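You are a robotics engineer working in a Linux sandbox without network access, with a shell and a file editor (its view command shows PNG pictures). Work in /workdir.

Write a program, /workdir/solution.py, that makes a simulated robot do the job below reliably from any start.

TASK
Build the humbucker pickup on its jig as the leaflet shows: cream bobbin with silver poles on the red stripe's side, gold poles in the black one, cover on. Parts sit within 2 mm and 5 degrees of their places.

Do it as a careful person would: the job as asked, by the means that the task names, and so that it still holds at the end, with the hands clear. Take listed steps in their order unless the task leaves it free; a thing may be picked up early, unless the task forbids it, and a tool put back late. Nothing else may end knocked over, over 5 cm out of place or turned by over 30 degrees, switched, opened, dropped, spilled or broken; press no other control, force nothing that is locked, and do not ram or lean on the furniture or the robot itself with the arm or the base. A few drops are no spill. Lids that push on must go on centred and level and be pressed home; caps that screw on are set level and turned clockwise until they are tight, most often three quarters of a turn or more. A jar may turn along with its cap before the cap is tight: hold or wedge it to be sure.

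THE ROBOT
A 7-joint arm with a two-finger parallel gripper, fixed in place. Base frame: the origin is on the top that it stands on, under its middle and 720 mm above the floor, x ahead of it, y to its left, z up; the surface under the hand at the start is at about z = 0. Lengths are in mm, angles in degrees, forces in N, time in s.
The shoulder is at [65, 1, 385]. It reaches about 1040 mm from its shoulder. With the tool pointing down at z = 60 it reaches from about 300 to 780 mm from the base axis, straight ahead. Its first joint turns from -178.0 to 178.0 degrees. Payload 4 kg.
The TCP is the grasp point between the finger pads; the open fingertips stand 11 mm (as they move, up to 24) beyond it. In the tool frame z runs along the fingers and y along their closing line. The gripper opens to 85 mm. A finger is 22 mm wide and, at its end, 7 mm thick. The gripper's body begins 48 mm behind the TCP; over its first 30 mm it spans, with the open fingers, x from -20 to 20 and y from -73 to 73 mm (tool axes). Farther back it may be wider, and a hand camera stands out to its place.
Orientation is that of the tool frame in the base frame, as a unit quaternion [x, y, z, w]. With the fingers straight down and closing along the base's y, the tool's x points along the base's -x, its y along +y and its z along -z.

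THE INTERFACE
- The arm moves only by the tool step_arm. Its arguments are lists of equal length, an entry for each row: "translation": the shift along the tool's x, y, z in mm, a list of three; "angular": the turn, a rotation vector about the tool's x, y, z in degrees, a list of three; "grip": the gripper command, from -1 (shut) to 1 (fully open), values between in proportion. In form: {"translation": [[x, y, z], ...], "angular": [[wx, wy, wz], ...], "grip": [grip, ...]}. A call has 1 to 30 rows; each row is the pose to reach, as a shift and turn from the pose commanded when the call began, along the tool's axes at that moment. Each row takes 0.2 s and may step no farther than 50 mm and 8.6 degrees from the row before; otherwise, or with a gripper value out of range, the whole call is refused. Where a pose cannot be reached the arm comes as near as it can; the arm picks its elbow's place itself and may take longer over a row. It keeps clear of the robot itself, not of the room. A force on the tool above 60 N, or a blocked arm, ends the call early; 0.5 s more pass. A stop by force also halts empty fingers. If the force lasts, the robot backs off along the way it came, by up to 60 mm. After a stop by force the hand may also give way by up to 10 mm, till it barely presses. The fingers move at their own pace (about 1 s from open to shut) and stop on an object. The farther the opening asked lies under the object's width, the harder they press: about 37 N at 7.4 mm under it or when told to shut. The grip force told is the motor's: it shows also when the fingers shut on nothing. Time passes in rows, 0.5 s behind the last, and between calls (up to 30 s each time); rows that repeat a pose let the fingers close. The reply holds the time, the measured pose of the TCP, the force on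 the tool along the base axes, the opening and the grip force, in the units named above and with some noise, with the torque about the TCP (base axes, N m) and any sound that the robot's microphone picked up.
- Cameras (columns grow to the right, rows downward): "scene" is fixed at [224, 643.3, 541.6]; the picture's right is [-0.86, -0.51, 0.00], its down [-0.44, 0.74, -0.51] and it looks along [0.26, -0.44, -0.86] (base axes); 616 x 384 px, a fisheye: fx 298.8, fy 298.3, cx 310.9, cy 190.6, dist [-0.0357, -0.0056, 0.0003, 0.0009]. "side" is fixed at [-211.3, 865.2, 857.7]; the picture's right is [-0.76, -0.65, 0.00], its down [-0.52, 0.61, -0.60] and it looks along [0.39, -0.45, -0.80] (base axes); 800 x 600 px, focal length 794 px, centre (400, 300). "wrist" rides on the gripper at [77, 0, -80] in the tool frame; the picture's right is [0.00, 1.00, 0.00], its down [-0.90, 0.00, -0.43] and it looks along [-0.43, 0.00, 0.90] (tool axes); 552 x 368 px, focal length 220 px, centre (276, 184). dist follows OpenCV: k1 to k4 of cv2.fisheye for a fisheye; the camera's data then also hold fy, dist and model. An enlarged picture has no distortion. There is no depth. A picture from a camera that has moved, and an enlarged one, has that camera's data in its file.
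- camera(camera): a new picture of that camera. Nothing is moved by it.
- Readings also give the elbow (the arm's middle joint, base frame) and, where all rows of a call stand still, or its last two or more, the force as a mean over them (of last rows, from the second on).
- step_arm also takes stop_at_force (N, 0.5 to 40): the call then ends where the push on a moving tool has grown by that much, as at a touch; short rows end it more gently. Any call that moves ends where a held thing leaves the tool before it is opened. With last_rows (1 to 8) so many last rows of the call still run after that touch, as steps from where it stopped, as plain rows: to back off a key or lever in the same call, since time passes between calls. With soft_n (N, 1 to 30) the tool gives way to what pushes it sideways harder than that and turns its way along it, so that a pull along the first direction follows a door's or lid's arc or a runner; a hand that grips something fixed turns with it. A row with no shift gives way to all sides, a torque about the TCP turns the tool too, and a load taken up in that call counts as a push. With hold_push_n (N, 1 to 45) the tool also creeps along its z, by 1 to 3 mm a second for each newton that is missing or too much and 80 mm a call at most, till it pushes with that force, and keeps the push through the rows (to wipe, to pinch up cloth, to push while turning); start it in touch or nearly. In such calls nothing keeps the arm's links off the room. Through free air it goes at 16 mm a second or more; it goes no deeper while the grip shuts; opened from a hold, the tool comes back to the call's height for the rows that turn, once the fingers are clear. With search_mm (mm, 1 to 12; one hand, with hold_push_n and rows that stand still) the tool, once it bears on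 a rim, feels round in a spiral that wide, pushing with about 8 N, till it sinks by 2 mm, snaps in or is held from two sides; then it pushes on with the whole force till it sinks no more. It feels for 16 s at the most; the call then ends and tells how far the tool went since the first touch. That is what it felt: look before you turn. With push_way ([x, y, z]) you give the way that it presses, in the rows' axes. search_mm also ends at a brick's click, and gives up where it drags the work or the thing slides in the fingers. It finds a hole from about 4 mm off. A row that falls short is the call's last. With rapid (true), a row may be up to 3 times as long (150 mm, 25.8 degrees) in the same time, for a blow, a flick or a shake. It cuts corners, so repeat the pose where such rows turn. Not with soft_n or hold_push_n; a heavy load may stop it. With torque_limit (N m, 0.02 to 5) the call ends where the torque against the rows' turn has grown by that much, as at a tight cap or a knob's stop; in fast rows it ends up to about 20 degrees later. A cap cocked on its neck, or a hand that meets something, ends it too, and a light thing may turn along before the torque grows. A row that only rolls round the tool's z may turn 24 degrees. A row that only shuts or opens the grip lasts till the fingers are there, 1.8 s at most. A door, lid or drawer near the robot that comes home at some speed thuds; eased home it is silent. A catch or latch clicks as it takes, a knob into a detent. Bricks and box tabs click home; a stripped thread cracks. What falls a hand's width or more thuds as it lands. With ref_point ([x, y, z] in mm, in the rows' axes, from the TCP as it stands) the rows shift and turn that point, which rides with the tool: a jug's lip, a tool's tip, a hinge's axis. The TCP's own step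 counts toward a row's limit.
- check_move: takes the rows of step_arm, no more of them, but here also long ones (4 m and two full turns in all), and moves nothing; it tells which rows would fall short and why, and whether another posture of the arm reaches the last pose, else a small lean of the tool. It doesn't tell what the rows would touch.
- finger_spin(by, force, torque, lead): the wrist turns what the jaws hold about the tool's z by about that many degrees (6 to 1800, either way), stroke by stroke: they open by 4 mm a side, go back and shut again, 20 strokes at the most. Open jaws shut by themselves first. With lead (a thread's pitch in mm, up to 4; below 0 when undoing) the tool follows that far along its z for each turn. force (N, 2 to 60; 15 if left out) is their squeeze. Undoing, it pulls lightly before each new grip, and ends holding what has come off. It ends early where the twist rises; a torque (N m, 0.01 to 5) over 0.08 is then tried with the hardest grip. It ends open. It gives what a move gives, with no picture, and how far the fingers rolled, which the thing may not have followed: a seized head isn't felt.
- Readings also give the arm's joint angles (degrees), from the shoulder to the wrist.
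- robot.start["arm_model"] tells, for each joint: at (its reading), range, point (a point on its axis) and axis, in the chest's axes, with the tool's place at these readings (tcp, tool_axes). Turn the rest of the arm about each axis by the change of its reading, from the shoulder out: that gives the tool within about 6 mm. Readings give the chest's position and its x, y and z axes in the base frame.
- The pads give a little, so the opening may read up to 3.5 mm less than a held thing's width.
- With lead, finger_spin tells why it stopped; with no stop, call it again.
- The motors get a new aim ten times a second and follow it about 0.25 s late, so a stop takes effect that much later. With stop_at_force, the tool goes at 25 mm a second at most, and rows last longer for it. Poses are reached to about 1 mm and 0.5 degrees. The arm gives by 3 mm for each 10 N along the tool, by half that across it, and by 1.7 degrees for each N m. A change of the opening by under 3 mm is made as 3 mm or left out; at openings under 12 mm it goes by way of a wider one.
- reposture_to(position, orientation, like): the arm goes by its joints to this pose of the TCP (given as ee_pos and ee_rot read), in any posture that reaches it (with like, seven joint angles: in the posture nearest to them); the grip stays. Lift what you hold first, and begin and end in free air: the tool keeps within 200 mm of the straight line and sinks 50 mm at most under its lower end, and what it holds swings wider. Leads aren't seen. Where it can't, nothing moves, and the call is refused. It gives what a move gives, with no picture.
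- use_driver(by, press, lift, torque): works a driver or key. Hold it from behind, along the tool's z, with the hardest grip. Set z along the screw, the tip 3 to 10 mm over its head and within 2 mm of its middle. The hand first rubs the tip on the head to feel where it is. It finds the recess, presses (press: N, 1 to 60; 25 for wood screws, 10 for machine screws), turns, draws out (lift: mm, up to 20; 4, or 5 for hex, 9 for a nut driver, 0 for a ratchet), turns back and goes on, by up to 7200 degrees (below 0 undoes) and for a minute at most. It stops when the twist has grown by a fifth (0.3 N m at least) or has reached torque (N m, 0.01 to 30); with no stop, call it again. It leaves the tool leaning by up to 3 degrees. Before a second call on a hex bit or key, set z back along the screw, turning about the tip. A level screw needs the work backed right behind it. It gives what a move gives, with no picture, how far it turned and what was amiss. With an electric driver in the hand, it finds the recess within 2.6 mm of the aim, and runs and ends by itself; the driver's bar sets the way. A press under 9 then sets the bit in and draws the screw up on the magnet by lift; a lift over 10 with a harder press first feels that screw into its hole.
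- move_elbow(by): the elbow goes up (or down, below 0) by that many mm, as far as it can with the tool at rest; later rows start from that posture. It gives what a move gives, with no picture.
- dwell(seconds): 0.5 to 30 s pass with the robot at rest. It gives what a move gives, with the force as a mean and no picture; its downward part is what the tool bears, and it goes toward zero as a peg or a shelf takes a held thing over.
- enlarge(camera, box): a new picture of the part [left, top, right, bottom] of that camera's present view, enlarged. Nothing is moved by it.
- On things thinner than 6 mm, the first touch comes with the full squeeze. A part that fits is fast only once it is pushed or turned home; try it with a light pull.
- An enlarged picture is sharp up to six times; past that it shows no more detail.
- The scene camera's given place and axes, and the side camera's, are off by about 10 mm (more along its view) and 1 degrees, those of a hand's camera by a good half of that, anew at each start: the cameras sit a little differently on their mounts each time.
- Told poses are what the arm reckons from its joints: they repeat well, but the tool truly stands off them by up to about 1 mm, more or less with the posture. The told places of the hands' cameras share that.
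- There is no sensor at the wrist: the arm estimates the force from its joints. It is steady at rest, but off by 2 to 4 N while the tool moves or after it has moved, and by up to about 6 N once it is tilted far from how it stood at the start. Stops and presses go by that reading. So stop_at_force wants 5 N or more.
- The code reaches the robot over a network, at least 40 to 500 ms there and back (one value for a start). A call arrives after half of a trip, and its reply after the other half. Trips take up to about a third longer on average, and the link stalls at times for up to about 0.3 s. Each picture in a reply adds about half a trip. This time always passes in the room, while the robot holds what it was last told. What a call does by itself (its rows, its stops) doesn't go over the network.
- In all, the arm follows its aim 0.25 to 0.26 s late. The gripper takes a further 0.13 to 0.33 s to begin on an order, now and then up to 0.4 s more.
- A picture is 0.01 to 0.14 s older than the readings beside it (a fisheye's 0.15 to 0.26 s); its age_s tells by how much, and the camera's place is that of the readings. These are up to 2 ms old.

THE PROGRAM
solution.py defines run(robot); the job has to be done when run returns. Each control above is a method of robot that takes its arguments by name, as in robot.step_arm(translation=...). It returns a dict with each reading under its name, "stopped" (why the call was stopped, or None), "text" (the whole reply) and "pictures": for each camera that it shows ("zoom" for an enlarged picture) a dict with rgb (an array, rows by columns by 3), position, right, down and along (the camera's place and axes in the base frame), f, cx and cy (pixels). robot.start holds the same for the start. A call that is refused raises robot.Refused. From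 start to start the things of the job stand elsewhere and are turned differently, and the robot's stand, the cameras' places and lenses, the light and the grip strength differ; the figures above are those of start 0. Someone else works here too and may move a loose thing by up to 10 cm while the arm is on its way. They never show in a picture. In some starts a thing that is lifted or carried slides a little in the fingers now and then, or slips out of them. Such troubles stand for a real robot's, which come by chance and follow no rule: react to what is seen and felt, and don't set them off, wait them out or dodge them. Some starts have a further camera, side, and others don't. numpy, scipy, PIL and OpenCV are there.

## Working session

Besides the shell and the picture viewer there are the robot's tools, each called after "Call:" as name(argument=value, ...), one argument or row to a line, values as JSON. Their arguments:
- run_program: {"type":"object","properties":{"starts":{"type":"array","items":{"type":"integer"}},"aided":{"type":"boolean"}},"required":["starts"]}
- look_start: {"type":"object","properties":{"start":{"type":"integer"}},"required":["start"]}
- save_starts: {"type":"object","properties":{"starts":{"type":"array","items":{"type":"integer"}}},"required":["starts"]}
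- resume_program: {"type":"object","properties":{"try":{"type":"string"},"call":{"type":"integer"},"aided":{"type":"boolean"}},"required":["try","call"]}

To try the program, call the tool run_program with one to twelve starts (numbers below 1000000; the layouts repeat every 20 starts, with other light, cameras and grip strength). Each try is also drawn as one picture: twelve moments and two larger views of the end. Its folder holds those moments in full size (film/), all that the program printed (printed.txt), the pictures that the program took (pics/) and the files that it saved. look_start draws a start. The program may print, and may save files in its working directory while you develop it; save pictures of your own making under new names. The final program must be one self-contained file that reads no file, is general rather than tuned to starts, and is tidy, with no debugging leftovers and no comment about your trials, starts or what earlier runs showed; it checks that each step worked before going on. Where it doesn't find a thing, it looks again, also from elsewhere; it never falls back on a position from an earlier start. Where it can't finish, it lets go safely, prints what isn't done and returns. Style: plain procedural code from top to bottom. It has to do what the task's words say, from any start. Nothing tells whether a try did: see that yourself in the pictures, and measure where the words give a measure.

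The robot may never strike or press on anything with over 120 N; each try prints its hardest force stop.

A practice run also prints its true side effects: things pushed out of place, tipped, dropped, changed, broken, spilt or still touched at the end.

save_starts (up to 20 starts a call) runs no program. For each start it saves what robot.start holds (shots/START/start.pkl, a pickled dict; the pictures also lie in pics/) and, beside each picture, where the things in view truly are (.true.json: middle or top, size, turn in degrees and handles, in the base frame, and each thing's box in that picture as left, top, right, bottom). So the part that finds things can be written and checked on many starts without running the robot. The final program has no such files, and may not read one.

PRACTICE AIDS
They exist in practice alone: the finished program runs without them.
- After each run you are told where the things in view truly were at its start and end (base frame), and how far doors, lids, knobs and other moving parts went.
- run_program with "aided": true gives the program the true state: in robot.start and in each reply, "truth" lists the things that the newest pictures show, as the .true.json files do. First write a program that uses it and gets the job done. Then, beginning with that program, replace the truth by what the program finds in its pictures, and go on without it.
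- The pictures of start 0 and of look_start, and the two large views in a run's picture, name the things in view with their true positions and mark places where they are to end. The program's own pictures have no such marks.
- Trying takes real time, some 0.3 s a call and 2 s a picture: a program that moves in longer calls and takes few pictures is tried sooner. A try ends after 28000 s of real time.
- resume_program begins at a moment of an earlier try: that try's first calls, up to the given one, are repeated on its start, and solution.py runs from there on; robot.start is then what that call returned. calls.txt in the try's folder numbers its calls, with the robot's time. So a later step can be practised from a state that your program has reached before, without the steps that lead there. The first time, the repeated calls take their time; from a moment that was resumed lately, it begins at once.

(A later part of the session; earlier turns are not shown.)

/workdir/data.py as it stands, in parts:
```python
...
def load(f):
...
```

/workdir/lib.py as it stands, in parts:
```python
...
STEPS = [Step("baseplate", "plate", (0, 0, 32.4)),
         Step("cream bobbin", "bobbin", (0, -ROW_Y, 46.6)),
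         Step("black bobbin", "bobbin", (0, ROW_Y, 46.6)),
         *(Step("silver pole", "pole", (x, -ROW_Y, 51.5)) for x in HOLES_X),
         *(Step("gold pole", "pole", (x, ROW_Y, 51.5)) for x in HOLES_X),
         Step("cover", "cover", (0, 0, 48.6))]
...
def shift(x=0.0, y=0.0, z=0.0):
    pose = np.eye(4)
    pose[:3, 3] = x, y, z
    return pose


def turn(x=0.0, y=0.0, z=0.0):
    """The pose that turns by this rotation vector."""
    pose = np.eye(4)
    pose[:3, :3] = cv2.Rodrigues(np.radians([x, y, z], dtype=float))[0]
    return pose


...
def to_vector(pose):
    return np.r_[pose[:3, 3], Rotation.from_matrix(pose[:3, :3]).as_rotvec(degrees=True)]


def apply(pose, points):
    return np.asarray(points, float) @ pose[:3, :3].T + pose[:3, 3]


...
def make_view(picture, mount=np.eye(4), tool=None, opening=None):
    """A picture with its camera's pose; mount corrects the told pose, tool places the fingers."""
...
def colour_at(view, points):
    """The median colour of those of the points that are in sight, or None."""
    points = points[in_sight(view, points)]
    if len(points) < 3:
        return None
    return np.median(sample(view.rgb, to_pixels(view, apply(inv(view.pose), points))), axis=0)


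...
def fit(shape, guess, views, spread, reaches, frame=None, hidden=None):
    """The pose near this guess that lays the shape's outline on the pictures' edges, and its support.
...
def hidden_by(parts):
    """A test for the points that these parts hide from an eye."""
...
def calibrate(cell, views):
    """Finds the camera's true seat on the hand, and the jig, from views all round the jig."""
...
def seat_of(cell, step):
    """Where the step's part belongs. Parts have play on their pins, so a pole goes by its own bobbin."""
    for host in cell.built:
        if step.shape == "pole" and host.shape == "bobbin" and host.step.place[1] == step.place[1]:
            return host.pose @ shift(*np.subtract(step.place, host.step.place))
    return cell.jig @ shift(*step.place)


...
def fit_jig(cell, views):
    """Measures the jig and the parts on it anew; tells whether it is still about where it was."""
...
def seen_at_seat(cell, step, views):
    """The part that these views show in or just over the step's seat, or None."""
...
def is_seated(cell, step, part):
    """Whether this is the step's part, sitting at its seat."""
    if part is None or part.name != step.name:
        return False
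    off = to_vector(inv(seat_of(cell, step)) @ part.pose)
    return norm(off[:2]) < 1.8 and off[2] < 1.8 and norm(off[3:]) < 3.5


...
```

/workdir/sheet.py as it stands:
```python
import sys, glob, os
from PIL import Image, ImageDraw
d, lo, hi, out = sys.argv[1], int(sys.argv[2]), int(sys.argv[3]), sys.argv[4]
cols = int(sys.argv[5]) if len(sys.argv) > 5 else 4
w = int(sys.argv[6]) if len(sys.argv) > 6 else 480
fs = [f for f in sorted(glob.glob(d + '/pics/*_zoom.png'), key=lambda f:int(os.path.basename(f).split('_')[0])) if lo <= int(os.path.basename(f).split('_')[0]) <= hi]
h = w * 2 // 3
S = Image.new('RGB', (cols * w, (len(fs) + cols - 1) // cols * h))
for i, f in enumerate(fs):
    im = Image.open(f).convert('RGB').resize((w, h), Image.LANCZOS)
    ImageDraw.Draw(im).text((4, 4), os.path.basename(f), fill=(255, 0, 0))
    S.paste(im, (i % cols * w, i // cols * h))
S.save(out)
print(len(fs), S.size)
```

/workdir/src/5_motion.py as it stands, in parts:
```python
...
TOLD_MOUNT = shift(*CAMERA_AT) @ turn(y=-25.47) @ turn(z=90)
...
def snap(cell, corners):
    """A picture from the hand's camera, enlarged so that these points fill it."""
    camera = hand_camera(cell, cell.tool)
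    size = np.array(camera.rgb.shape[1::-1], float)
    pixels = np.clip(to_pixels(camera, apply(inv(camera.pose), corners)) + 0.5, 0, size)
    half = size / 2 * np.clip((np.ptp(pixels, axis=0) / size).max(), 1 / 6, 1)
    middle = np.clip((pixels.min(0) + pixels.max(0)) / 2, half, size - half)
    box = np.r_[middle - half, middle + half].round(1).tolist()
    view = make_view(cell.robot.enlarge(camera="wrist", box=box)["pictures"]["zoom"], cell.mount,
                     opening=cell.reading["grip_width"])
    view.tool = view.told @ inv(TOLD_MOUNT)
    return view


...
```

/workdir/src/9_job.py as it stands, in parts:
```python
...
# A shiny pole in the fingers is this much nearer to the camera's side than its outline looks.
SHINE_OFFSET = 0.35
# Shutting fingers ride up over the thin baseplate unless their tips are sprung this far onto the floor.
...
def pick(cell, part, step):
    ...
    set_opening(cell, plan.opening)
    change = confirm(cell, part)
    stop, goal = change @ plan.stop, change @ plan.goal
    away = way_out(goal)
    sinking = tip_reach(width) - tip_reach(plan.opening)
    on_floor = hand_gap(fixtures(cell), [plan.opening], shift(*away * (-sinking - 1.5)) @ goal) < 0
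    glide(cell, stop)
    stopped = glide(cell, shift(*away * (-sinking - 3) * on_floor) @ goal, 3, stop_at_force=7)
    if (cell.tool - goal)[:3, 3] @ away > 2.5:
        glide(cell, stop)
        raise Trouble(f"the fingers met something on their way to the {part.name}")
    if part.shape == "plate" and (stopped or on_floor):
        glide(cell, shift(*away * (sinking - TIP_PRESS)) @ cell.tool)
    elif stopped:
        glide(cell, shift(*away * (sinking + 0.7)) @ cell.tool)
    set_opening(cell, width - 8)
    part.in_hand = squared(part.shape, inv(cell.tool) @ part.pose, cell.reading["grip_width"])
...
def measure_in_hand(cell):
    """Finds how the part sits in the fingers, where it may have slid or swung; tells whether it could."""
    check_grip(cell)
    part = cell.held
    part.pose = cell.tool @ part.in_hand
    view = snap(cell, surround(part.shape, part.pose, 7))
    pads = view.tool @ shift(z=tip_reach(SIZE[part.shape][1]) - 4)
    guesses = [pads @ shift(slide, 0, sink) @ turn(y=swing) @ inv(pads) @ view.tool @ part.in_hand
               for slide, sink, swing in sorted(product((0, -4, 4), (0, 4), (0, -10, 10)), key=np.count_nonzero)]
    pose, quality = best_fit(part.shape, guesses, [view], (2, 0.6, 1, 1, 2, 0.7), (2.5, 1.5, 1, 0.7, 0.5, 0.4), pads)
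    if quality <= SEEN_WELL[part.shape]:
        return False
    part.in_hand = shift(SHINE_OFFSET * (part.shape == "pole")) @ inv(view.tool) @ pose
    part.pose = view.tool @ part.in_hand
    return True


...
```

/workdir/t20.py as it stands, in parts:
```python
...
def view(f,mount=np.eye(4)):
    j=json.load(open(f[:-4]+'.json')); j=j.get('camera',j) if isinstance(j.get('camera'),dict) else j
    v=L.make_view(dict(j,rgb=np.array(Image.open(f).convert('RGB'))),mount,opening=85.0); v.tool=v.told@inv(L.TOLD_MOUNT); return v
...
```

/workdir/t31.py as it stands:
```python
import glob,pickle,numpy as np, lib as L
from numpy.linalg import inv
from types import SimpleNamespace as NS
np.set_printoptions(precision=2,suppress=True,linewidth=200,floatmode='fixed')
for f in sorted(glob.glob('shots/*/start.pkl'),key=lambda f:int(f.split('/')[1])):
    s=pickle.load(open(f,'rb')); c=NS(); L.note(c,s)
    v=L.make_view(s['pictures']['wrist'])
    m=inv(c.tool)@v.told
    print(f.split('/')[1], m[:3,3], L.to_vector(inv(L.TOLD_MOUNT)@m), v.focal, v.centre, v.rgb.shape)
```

```bash
cd /workdir && python3 - <<'EOF'
p='src/5_motion.py'
s=open(p).read()
old='''    view = make_view(cell.robot.enlarge(camera="wrist", box=box)["pictures"]["zoom"], cell.mount,
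                     opening=cell.reading["grip_width"])
    view.tool = view.told @ inv(TOLD_MOUNT)
    return view
'''
new='''    picture = cell.robot.enlarge(camera="wrist", box=box)["pictures"]["zoom"]
    return make_view(picture, cell.mount, cell.tool, cell.reading["grip_width"])
'''
assert old in s
s=s.replace(old,new).replace("TOLD_MOUNT","NOMINAL_MOUNT")
open(p,'w').write(s)
p='src/9_job.py'
s=open(p).read()
s=s.replace("view.tool","cell.tool").replace("SHINE_OFFSET = 0.35","SHINE_OFFSET = 0.7")
open(p,'w').write(s)
EOF
sed -i 's/TOLD_MOUNT/NOMINAL_MOUNT/g' t20.py t31.py; grep -l TOLD_MOUNT *.py | grep -v good_; ./build.sh dev_common.py dev_job.py; ls runs/028_start701/pics/*_zoom.png | tail -9; tail -32 runs/028_start701/calls.txt | tr '\n' ';'; n=$(ls runs/028_start701/pics/*_zoom.png | tail -8 | head -1 | xargs basename | cut -d_ -f1); python3 sheet.py runs/028_start701 $n 9999 v701.png 4 480
```

```text
e1.py
lib.py
solution.py
t1.py
t3.py
runs/028_start701/pics/386_zoom.png
runs/028_start701/pics/394_zoom.png
runs/028_start701/pics/395_zoom.png
runs/028_start701/pics/402_zoom.png
runs/028_start701/pics/403_zoom.png
runs/028_start701/pics/407_zoom.png
runs/028_start701/pics/410_zoom.png
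runs/028_start701/pics/413_zoom.png
runs/028_start701/pics/416_zoom.png
339 640.9 s step_arm;340 641.4 s enlarge;341 643.0 s step_arm;342 646.5 s step_arm;343 648.7 s step_arm;344 650.1 s step_arm;345 651.8 s step_arm;346 652.3 s check_move;347 655.7 s step_arm;348 656.1 s enlarge;349 656.9 s enlarge;350 658.6 s step_arm;351 660.3 s step_arm;352 665.3 s step_arm;353 667.4 s step_arm;354 669.8 s step_arm;355 670.3 s enlarge;356 671.0 s enlarge;357 673.6 s step_arm;358 674.1 s check_move;359 678.4 s step_arm;360 678.8 s enlarge;361 679.6 s check_move;362 681.7 s step_arm;363 682.3 s enlarge;364 683.9 s check_move;365 685.4 s step_arm;366 685.9 s enlarge;367 686.6 s check_move;368 688.9 s step_arm;369 689.3 s enlarge;370 691.7 s step_arm;8 (1920, 640)
```

View /workdir/v701.png

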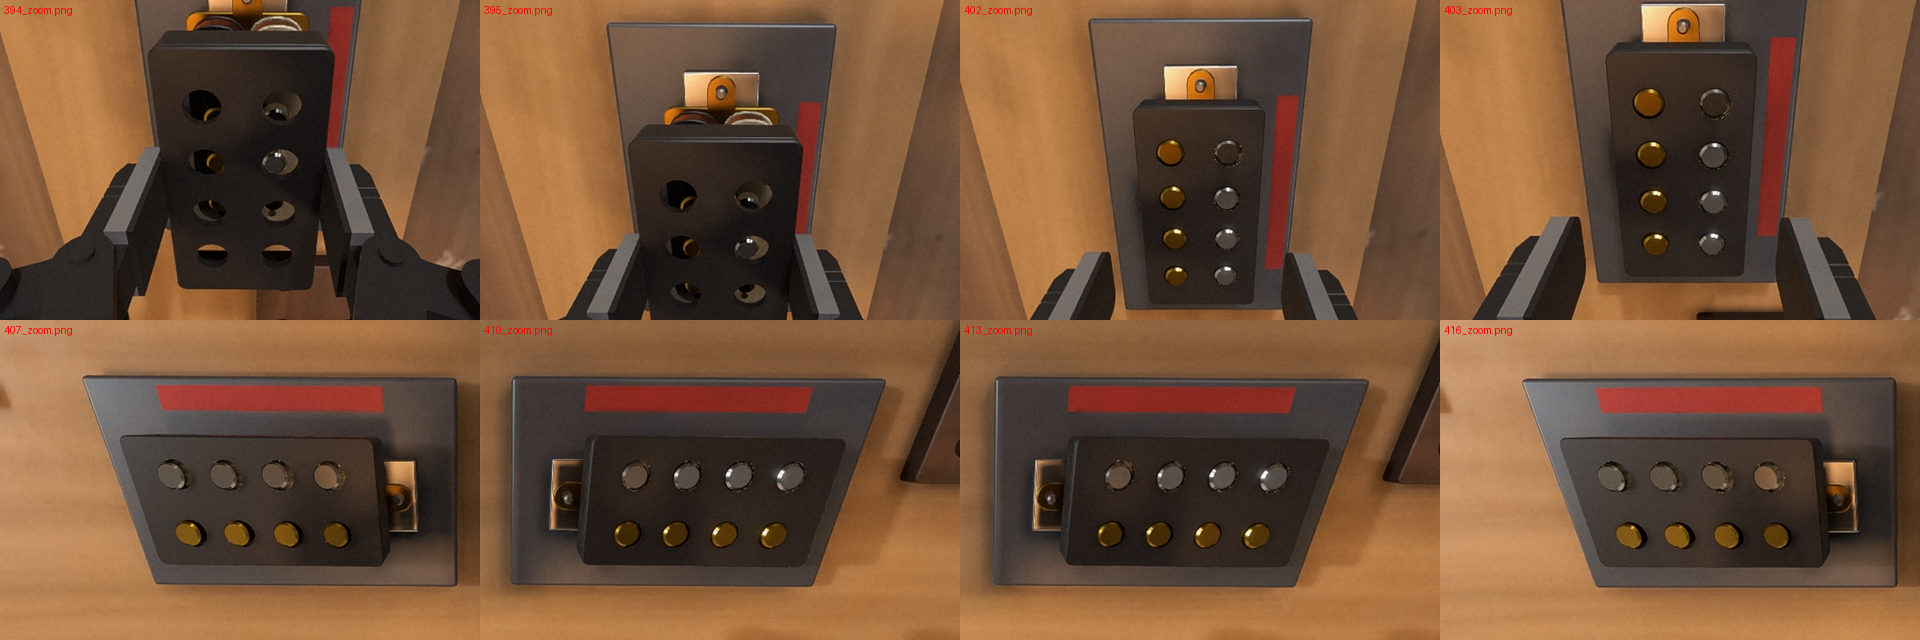

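```bash
cd /workdir && cat > t34.py <<'EOF'
import sys,glob,json,numpy as np
import lib as L
from PIL import Image
from types import SimpleNamespace as NS
from numpy.linalg import inv,norm
np.set_printoptions(precision=2,suppress=True,linewidth=200,floatmode='fixed')
def view(f,mount=np.eye(4),opening=85.0):
    j=json.load(open(f[:-4]+'.json')); j=j.get('camera',j) if isinstance(j.get('camera'),dict) else j
    v=L.make_view(dict(j,rgb=np.array(Image.open(f).convert('RGB'))),mount,opening=opening); v.tool=v.told@inv(L.NOMINAL_MOUNT); return v
r='runs/028_start701'; fs=sorted(glob.glob(r+'/pics/*_zoom.png'))
cell=NS(mount=np.eye(4),jig=L.shift(389,290)@L.turn(z=45),loose=[],held=None,built=[])
L.calibrate(cell,[view(f) for f in fs[:7]]); j0=cell.jig; print(L.to_vector(j0))
for s in L.STEPS: cell.built.append(NS(shape=s.shape,name=s.name,step=s,pose=cell.jig@L.shift(*s.place)))
step=L.STEPS[-1]; allb=list(cell.built)
for names,op in (((402,),54),((407,410),85),((413,416),85)):
    vs=[view(f'{r}/pics/{n}_zoom.png',cell.mount,op) for n in names]
    cell.built=list(allb)
    ok=L.fit_jig(cell,vs); print(names,ok,L.to_vector(inv(j0)@cell.jig))
    cell.built=allb[:-1]
    p=L.seen_at_seat(cell,step,vs)
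    print('   ',p and (L.to_vector(inv(L.seat_of(cell,step))@p.pose),p.quality),L.is_seated(cell,step,p))
    hidden=L.hidden_by(cell.built); seat=L.seat_of(cell,step)
    for z in (0,3,6,9):
        pose,q=L.fit('cover',seat@L.shift(z=z),vs,(0.8,0.8,1.5,2,2,0.8),(1.5,1,.7,.5),hidden=hidden); print('      ',z,L.to_vector(inv(seat)@pose),round(q,2))
    face=L.apply(L.seat_of(cell,L.STEPS[1]),[(x,y,0) for x in (-19.2,0,19.2) for y in (-6,0,6)])
    print('      shades',[L.colour_at(v,face)[1]/np.median(v.rgb[...,1]) for v in vs])
EOF
python3 t34.py
```

```text
[389.26 290.15   0.00   0.00   0.00  44.99]
(402,) True [0.48 0.06 0.00 0.00 0.00 0.19]
    (array([-0.24,  0.47, -0.21,  0.04, -0.40, -0.45]), 0.7888927104927245) True
       0 [-0.24  0.47 -0.21  0.04 -0.40 -0.45] 0.79
       3 [ 0.51  0.15  2.03 -0.73  2.24  0.12] 0.59
       6 [ 0.66 -0.48  4.62 -0.12 -0.75 -0.39] 0.31
       9 [-0.39  0.04  9.52 -0.01  0.69 -0.26] -0.02
      shades [np.float32(0.36363238)]
(407, 410) True [ 1.75  0.08  0.00  0.00  0.00 -0.09]
    (array([ 0.33,  0.31, -0.53,  0.37, -0.52, -0.40]), 0.384196651156856) True
       0 [ 0.33  0.31 -0.53  0.37 -0.52 -0.40] 0.38
       3 [-0.53  0.01  2.79  0.73 -2.04 -0.27] 0.5
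       6 [-0.15  0.02  4.85  0.67 -0.81 -0.34] 0.24
       9 [ 0.04  0.07  8.60  0.19  1.29 -0.31] 0.13
      shades [np.float32(0.54441404), np.float32(0.45072916)]
(413, 416) True [ 0.11  0.24  0.00  0.00  0.00 -0.06]
    (array([-0.13,  0.29, -0.36,  0.34, -0.29, -0.25]), 0.7861344903707504) True
       0 [-0.13  0.29 -0.36  0.34 -0.29 -0.25] 0.79
       3 [ 0.21 -0.11  0.98 -0.45 -1.04 -0.42] 0.59
       6 [ 0.11  0.21  6.61  0.11  0.71 -0.19] 0.09
       9 [-0.78  0.14  8.36  0.16  1.51 -0.20] 0.05
      shades [np.float32(0.45816), np.float32(0.5368439)]
```

```bash
cd /workdir && ls && wc -l src/*.py && cat build.sh && cat src/9_job.py
```

```text
__pycache__
build.sh
data.py
dev_common.py
dev_drop.py
dev_flat.py
dev_job.py
dev_pdrop.py
dev_plate.py
dev_side.py
dev_survey.py
dev_t.py
e1.py
ed.py
good_017.py
good_017_dev.py
good_022.py
good_024.py
good_027.py
ins.pkl
jd.py
lay.py
lg.sh
lib.py
m.png
m1.py
m2.py
m3.py
meas.py
mont.py
mv.py
mv2.py
pics
runs
seatf.pkl
seats.pkl
sheet.py
shots
solution.py
src
start0
t1.py
t10.py
t11.py
t12.py
t13.py
t14.py
t15.py
t16.py
t17.py
t18.py
t19.py
t2.py
t20.py
t21.py
t22.py
t23.py
t24.py
t25.py
t26.py
t27.py
t28.py
t29.py
t3.py
t30.py
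t31.py
t32.py
t33.py
t34.py
t4.py
t5.py
t6.py
t7.py
t8.py
t9.py
truth023.py
v701.png
v714a.png
v714b.png
x1.npy
  111 src/1_geometry.py
  126 src/2_outlines.py
  242 src/3_vision.py
  132 src/4_room.py
  259 src/5_motion.py
  131 src/6_station.py
  266 src/7_parts.py
  166 src/8_planning.py
  376 src/9_job.py
 1809 total
#!/bin/bash
# build.sh [dev files...]: solution.py = src/* + dev files; lib.py = src/* alone
cd /workdir; cat src/*.py | python3 -c "import sys;print(sys.stdin.read().rstrip())" > lib.py; cat lib.py "$@" > solution.py; python3 -c "import solution"
# ---------------------------------------------------------------- watching the build

SEEN_WELL = {"plate": 0.4, "bobbin": 0.5, "edgewise": 0.35, "pole": 0.3, "cover": 0.35}


def surround(shape, pose, margin):
    """The corners of a box round a part."""
    length, width, height = SIZE[shape]
    length = 113 if shape == "plate" else length
    return apply(pose, list(product((-length / 2 - margin, length / 2 + margin),
                                    (-width / 2 - margin, width / 2 + margin), (-height - margin, margin))))


def seat_of(cell, step):
    """Where the step's part belongs. Parts have play on their pins, so a pole goes by its own bobbin."""
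    for host in cell.built:
        if step.shape == "pole" and host.shape == "bobbin" and host.step.place[1] == step.place[1]:
            return host.pose @ shift(*np.subtract(step.place, host.step.place))
    return cell.jig @ shift(*step.place)


def move_jig(cell, jig):
    for part in cell.built:
        part.pose = jig @ inv(cell.jig) @ part.pose
    cell.jig = jig


def fit_jig(cell, views):
    """Measures the jig and the parts on it anew; tells whether it is still about where it was."""
    shape = [("jig", np.eye(4))] + [(part.shape, shift(*part.step.place)) for part in cell.built
                                    if part.shape != "pole"]
    covered = hidden_by(cell.built + cell.loose + ([cell.held] if cell.held else []))
    poles = [b for part in cell.built if part.shape == "pole" for b in part_blocks(part.shape, part.pose)]

    def hidden(eye, points):
        return covered(eye, points) | (distances(poles, points) < 1.5)

    jig = best_fit(shape, [cell.jig @ shift(x) for x in (0, -2, 2)], views, (1.5, 1.5, 0, 0, 0, 1),
                   (2, 1.5, 1, 0.7, 0.5), hidden=hidden)[0]
    alone, quality = fit("jig", jig, views, (1, 1, 1.5, 0.7, 0.7, 0.5), (2, 1.5, 1, 0.7), hidden=hidden)
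    if quality < 0.45 or norm(alone[:2, 3] - jig[:2, 3]) > 2.5:
        return False
    cell.jig = jig
    for part in sorted(cell.built, key=lambda part: part.shape == "pole"):
        part.pose = seat_of(cell, part.step)
        if part.shape == "bobbin":
            pose, quality = fit("bobbin", part.pose, views, (1, 1, 0.7, 0, 0, 1), (1.5, 1, 0.7, 0.5, 0.4),
                                hidden=hidden)
            part.pose = pose if quality > SEEN_WELL["bobbin"] else part.pose
    return True


def track_jig(cell):
    """The same from where the hand is."""
    return fit_jig(cell, [snap(cell, corners_of(cell.jig @ shift(z=JIG_BASE), (82, 52)))])


def look_at_jig(cell):
    """Two views of the jig, which is searched for if it has been moved."""
    for _ in range(3):
        views = look_twice(cell, cell.jig @ shift(z=35), (85, 55), 170, 0.45)
        if fit_jig(cell, views):
            return views
        yaw = yaw_of(cell.board)
        overview = look(cell, cell.jig, (190, 150), (0, 0, 330), (yaw - 90, yaw + 90, yaw, yaw + 180))
        for _, jig in jig_candidates(overview, cell.jig, (150, 150), 1.2)[:1]:
            move_jig(cell, fit("jig", jig, [overview], (3, 3, 0, 0, 0, 3), (3, 2, 1.5, 1))[0])
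    raise Trouble("the jig is not where it was")


def fills_hole(seat, views):
    """Tells a pole from its empty hole by the height at which views from either side show a ring."""
    top, hole = (fit(ring, seat, views, (0.8, 0.8, 0.4, 0, 0, 0), (1.5, 1, 0.7, 0.5))[1]
                 for ring in ("pole top", "hole"))
    return top > hole - 0.38


def seen_at_seat(cell, step, views):
    """The part that these views show in or just over the step's seat, or None."""
    spread = (0.3, 0.3, 2, 0, 0, 0) if step.shape == "pole" else (0.8, 0.8, 1.5, 2, 2, 0.8)
    hidden = hidden_by([part for part in cell.built if part.step is not step])
    seat = seat_of(cell, step)
    pose, quality = best_fit(step.shape, [seat @ shift(z=z) for z in (0, 3, 6, 9, 12, 14)], views, spread,
                             (1.5, 1, 0.7, 0.5), hidden=hidden)
    height = pose[2, 3] - seat[2, 3]
    if quality < SEEN_WELL[step.shape] or height < -2.5:
        return None
    if step.shape == "pole" and len(views) > 1 and height < 2 and not fills_hole(seat, views):
        return None
    if step.shape == "cover" and bobbin_name(views, seat_of(cell, STEPS[1])) == "cream bobbin":
        return None
    return as_part(step.shape, pose, quality, views)


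def is_seated(cell, step, part):
    """Whether this is the step's part, sitting at its seat."""
    if part is None or part.name != step.name:
        return False
    off = to_vector(inv(seat_of(cell, step)) @ part.pose)
    return norm(off[:2]) < 1.8 and off[2] < 1.8 and norm(off[3:]) < 3.5


def count_as_fitted(cell, step, part):
    part.step, part.pose = step, seat_of(cell, step)
    cell.loose = [other for other in cell.loose if not (other.shape == part.shape and overlap(other, part))]
    cell.built.append(part)


def examine(cell, shape):
    """Looks from both ends at what is in the seats for this shape; tells whether a part sits badly."""
    set_opening(cell, FULL_OPENING)
    views, sits_badly = look_at_jig(cell), False
    for step in STEPS:
        if step.shape == shape:
            cell.built = [part for part in cell.built if part.step is not step]
            part = seen_at_seat(cell, step, views)
            if is_seated(cell, step, part):
                count_as_fitted(cell, step, part)
            elif part is not None:
                part.close_up = sits_badly = True
                cell.loose = [other for other in cell.loose if not overlap(other, part)] + [part]
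    return sits_badly


# ---------------------------------------------------------------- handling a part

# A shiny pole in the fingers is this much nearer to the camera's side than its outline looks.
SHINE_OFFSET = 0.7
# Shutting fingers ride up over the thin baseplate unless their tips are sprung this far onto the floor.
TIP_PRESS = 1.5
# Where to aim, attempt by attempt, from where the seat is seen: along and across the fingers' width.
AIM_OFFSETS = ((0, 0), (0, 0), (-0.7, 0), (0.7, 0), (0, -0.5), (0, 0.5), (0, 0))


def is_gripping(cell):
    return cell.held is not None and cell.reading["grip_width"] > SIZE[cell.held.shape][1] - 3.6


def check_grip(cell):
    if not is_gripping(cell):
        raise Trouble(f"the {cell.held.name} is not in the fingers")


def confirm(cell, part):
    """Looks at the part from just over it; returns how far it stands off what was thought."""
    view = snap(cell, surround(part.shape, part.pose, 6))
    upright_pole = part.shape == "pole" and tilt_of(part.pose) < 10
    guesses = [shift(x, y) @ part.pose for x, y in ((0, 0), (2, 0), (-2, 0), (0, 2), (0, -2))]
    pose, quality = best_fit(part.shape, guesses, [view], (2, 2, 0, 0, 0, 0 if upright_pole else 3),
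                             (2, 1.5, 1, 0.7, 0.5), shift(*middle_of(part.shape, part.pose)),
                             hidden_by([other for other in cell.loose + cell.built if other is not part]))
    if part.shape == "pole":
        quality = max(quality, pole_quality(pose, [view]))
    if quality < SEEN_WELL[part.shape] or as_part(part.shape, pose, quality, [view]).name != part.name:
        raise Trouble(f"the {part.name} is not where it was seen")
    change, part.pose = pose @ inv(part.pose), pose
    return change


def pick(cell, part, step):
    """Takes the part and lifts it; tells whether it has to be set down and taken anew."""
    width = SIZE[part.shape][1]
    cell.mishaps.append(part.pose)
    set_opening(cell, width + 10)
    plan = travel(cell, grasps(cell, part, seat_of(cell, step)))
    cell.mishaps[-1] = plan.goal
    set_opening(cell, plan.opening)
    change = confirm(cell, part)
    stop, goal = change @ plan.stop, change @ plan.goal
    away = way_out(goal)
    sinking = tip_reach(width) - tip_reach(plan.opening)
    on_floor = hand_gap(fixtures(cell), [plan.opening], shift(*away * (-sinking - 1.5)) @ goal) < 0
    glide(cell, stop)
    stopped = glide(cell, shift(*away * (-sinking - 3) * on_floor) @ goal, 3, stop_at_force=7)
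    if (cell.tool - goal)[:3, 3] @ away > 2.5:
        glide(cell, stop)
        raise Trouble(f"the fingers met something on their way to the {part.name}")
    if part.shape == "plate" and (stopped or on_floor):
        glide(cell, shift(*away * (sinking - TIP_PRESS)) @ cell.tool)
    elif stopped:
        glide(cell, shift(*away * (sinking + 0.7)) @ cell.tool)
    set_opening(cell, width - 8)
    part.in_hand = squared(part.shape, inv(cell.tool) @ part.pose, cell.reading["grip_width"])
    cell.loose.remove(part)
    cell.held, gripped_at = part, cell.aim
    check_grip(cell)
    askew = abs(cell.reading["grip_width"] - width) > 1.5
    for height in (7, 30):
        glide(cell, shift(z=height) @ gripped_at, 8)
        check_grip(cell)
        if cell.reading["force"][2] < -7.5:
            glide(cell, gripped_at, 3, stop_at_force=20)
            let_go(cell)
            raise Trouble(f"the {part.name} is caught on something")
    cell.mishaps.pop()
    return plan.regrasp or askew


def measure_in_hand(cell):
    """Finds how the part sits in the fingers, where it may have slid or swung; tells whether it could."""
    check_grip(cell)
    part = cell.held
    part.pose = cell.tool @ part.in_hand
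    view = snap(cell, surround(part.shape, part.pose, 7))
    pads = cell.tool @ shift(z=tip_reach(SIZE[part.shape][1]) - 4)
    guesses = [pads @ shift(slide, 0, sink) @ turn(y=swing) @ inv(pads) @ cell.tool @ part.in_hand
               for slide, sink, swing in sorted(product((0, -4, 4), (0, 4), (0, -10, 10)), key=np.count_nonzero)]
    pose, quality = best_fit(part.shape, guesses, [view], (2, 0.6, 1, 1, 2, 0.7), (2.5, 1.5, 1, 0.7, 0.5, 0.4), pads)
    if quality <= SEEN_WELL[part.shape]:
        return False
    part.in_hand = shift(SHINE_OFFSET * (part.shape == "pole")) @ inv(cell.tool) @ pose
    part.pose = cell.tool @ part.in_hand
    return True


def let_go(cell):
    """Opens the fingers a little and lifts them off the part."""
    cell.held = None
    cell.doubt = cell.tool[:3, 3]
    set_opening(cell, cell.reading["grip_width"] + 6)
    glide(cell, shift(*way_out(cell.aim) * 45) @ cell.aim, 8)


def set_down(cell):
    """Puts the held part on a free stretch of the board."""
    part = cell.held
    measure_in_hand(cell)
    plan = travel(cell, resting_places(cell, part))
    resting = plan.goal @ part.in_hand
    measure_in_hand(cell)
    goal = resting @ inv(part.in_hand)
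    glide(cell, shift(z=12) @ goal, 6)
    if glide(cell, shift(z=-4) @ goal, 2, stop_at_force=6):
        glide(cell, shift(z=0.5) @ cell.tool)
    check_grip(cell)
    part.pose, part.close_up = resting, False
    cell.loose.append(part)
    let_go(cell)
    cell.doubt = resting[:3, 3]


def lower_in(cell, plan, seat, by_feel):
    """Lowers the held part onto its seat, feeling round for the holes if asked; tells whether it is well in."""
    def is_in():
        check_grip(cell)
        return (cell.tool @ cell.held.in_hand)[2, 3] - seat[2, 3] < max(plan.play, 0) + 2

    glide(cell, plan.stop)
    glide(cell, shift(z=-10) @ plan.stop, 5)
    check_grip(cell)
    glide(cell, plan.goal, 1.2, stop_at_force=8)
    if by_feel and not is_in():
        send(cell, [cell.aim] * 3, hold_push_n=8, search_mm=4, push_way=(-cell.aim[2, :3]).tolist())
        if plan.play > 0:
            glide(cell, shift(z=1) @ cell.aim)
    return is_in()


def insert(cell, step):
    """Brings the held part over its seat, aims it by sight, lowers it until it is well in, and lets go."""
    part = cell.held
    plan = travel(cell, placings(cell, part, part.in_hand, seat_of(cell, step)))
    for attempt, offset in enumerate(AIM_OFFSETS, start=1):
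        if not measure_in_hand(cell):
            raise Trouble(f"the {part.name} does not sit well in the fingers")
        if not track_jig(cell):
            raise Trouble("the jig is not where it was")
        seat = shift(*cell.tool[:2, :2] @ offset) @ seat_of(cell, step)
        plans = [again for again in placings(cell, part, part.in_hand, seat) if again.yaw == plan.yaw]
        if not plans:
            break
        plan = plans[0]
        if lower_in(cell, plan, seat, by_feel=attempt == len(AIM_OFFSETS)):
            let_go(cell)
            return
        glide(cell, shift(z=plan.stop[2, 3] - cell.aim[2, 3]) @ cell.aim, 6)
    raise Trouble(f"the {part.name} does not go in")


# ---------------------------------------------------------------- the job

MOST_TRIES = 30


def choose(cell, name):
    """The loose part of this name that is easiest to take, unless one has landed on the build."""
    def in_the_way(part):
        return within(cell.jig, (58, 34), part)

    def difficulty(part):
        mishaps = sum(norm(mishap[:2, 3] - part.pose[:2, 3]) < 25 for mishap in cell.mishaps)
        return mishaps + (tilt_of(part.pose) > 10) * 0.3 - part.quality - 2 * in_the_way(part)

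    if all(difficulty(part) > 2 + cell.surveys for part in cell.loose if may_be(part.name, name)):
        survey(cell)
    stock = [part for part in cell.loose if may_be(part.name, name) or in_the_way(part)]
    if not stock:
        raise Trouble(f"no {name} was found")
    return min(stock, key=difficulty)


def try_step(cell, step):
    """Fits the step's part, or else gets nearer to that; cell.doubt is left at where to look next."""
    part = choose(cell, step.name)
    if not part.close_up and (tilt_of(part.pose) > 4 or part.quality < 0.4):
        look_for(cell, part, middle_of(part.shape, part.pose))
        return
    cell.doubt = middle_of(part.shape, part.pose)
    if pick(cell, part, step) or part.name != step.name:
        set_down(cell)
        return
    insert(cell, step)
    count_as_fitted(cell, step, part)
    looks_right = track_jig(cell) and is_seated(
        cell, step, seen_at_seat(cell, step, [snap(cell, surround(part.shape, part.pose, 12))]))
    if not looks_right or all(other.name != step.name for other in missing(cell)):
        examine(cell, step.shape)
    if step in missing(cell):
        raise Trouble(f"the {step.name} is not seated")
    cell.doubt = None


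def clear_up(cell, step):
    """Frees the hand, and looks at the place where things may have changed."""
    if is_gripping(cell):
        if not track_jig(cell):
            look_at_jig(cell)
        set_down(cell)
    elif cell.held:
        let_go(cell)
    rise(cell, 110)
    sits_badly = norm(cell.doubt[:2] - cell.jig[:2, 3]) < 60 and examine(cell, step.shape)
    if step in missing(cell) and not sits_badly:
        look_for(cell, step, cell.doubt)
    cell.doubt = None


def build(cell):
    """Works through the leaflet's steps; whatever goes wrong is looked at and tried again."""
    step, tries = None, Counter()
    while missing(cell) or cell.doubt is not None:
        if cell.doubt is None:
            step = missing(cell)[0]
        tries[step] += 1
        if tries[step] > MOST_TRIES:
            raise Trouble(f"the {step.name} could not be fitted")
        try:
            if cell.doubt is None:
                try_step(cell, step)
            else:
                clear_up(cell, step)
        except (Trouble, cell.robot.Refused) as trouble:
            print(f"Trying again: {trouble}.")


def give_up(cell):
    """Gets rid of a held part gently: on a free place if there is one, else on whatever is under it."""
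    try:
        set_down(cell)
    except (Trouble, cell.robot.Refused):
        glide(cell, shift(z=24 - cell.aim[2, 3]) @ cell.aim, 4, stop_at_force=6)
        let_go(cell)


def run(robot):
    cell = new_cell(robot)
    try:
        find_station(cell)
        survey(cell)
        build(cell)
        print("The pickup is built.")
    except (Trouble, robot.Refused) as trouble:
        print(f"Stopped: {trouble}. Not fitted: {', '.join(step.name for step in missing(cell))}.")
        if is_gripping(cell):
            give_up(cell)
    rise(cell, 180)
```

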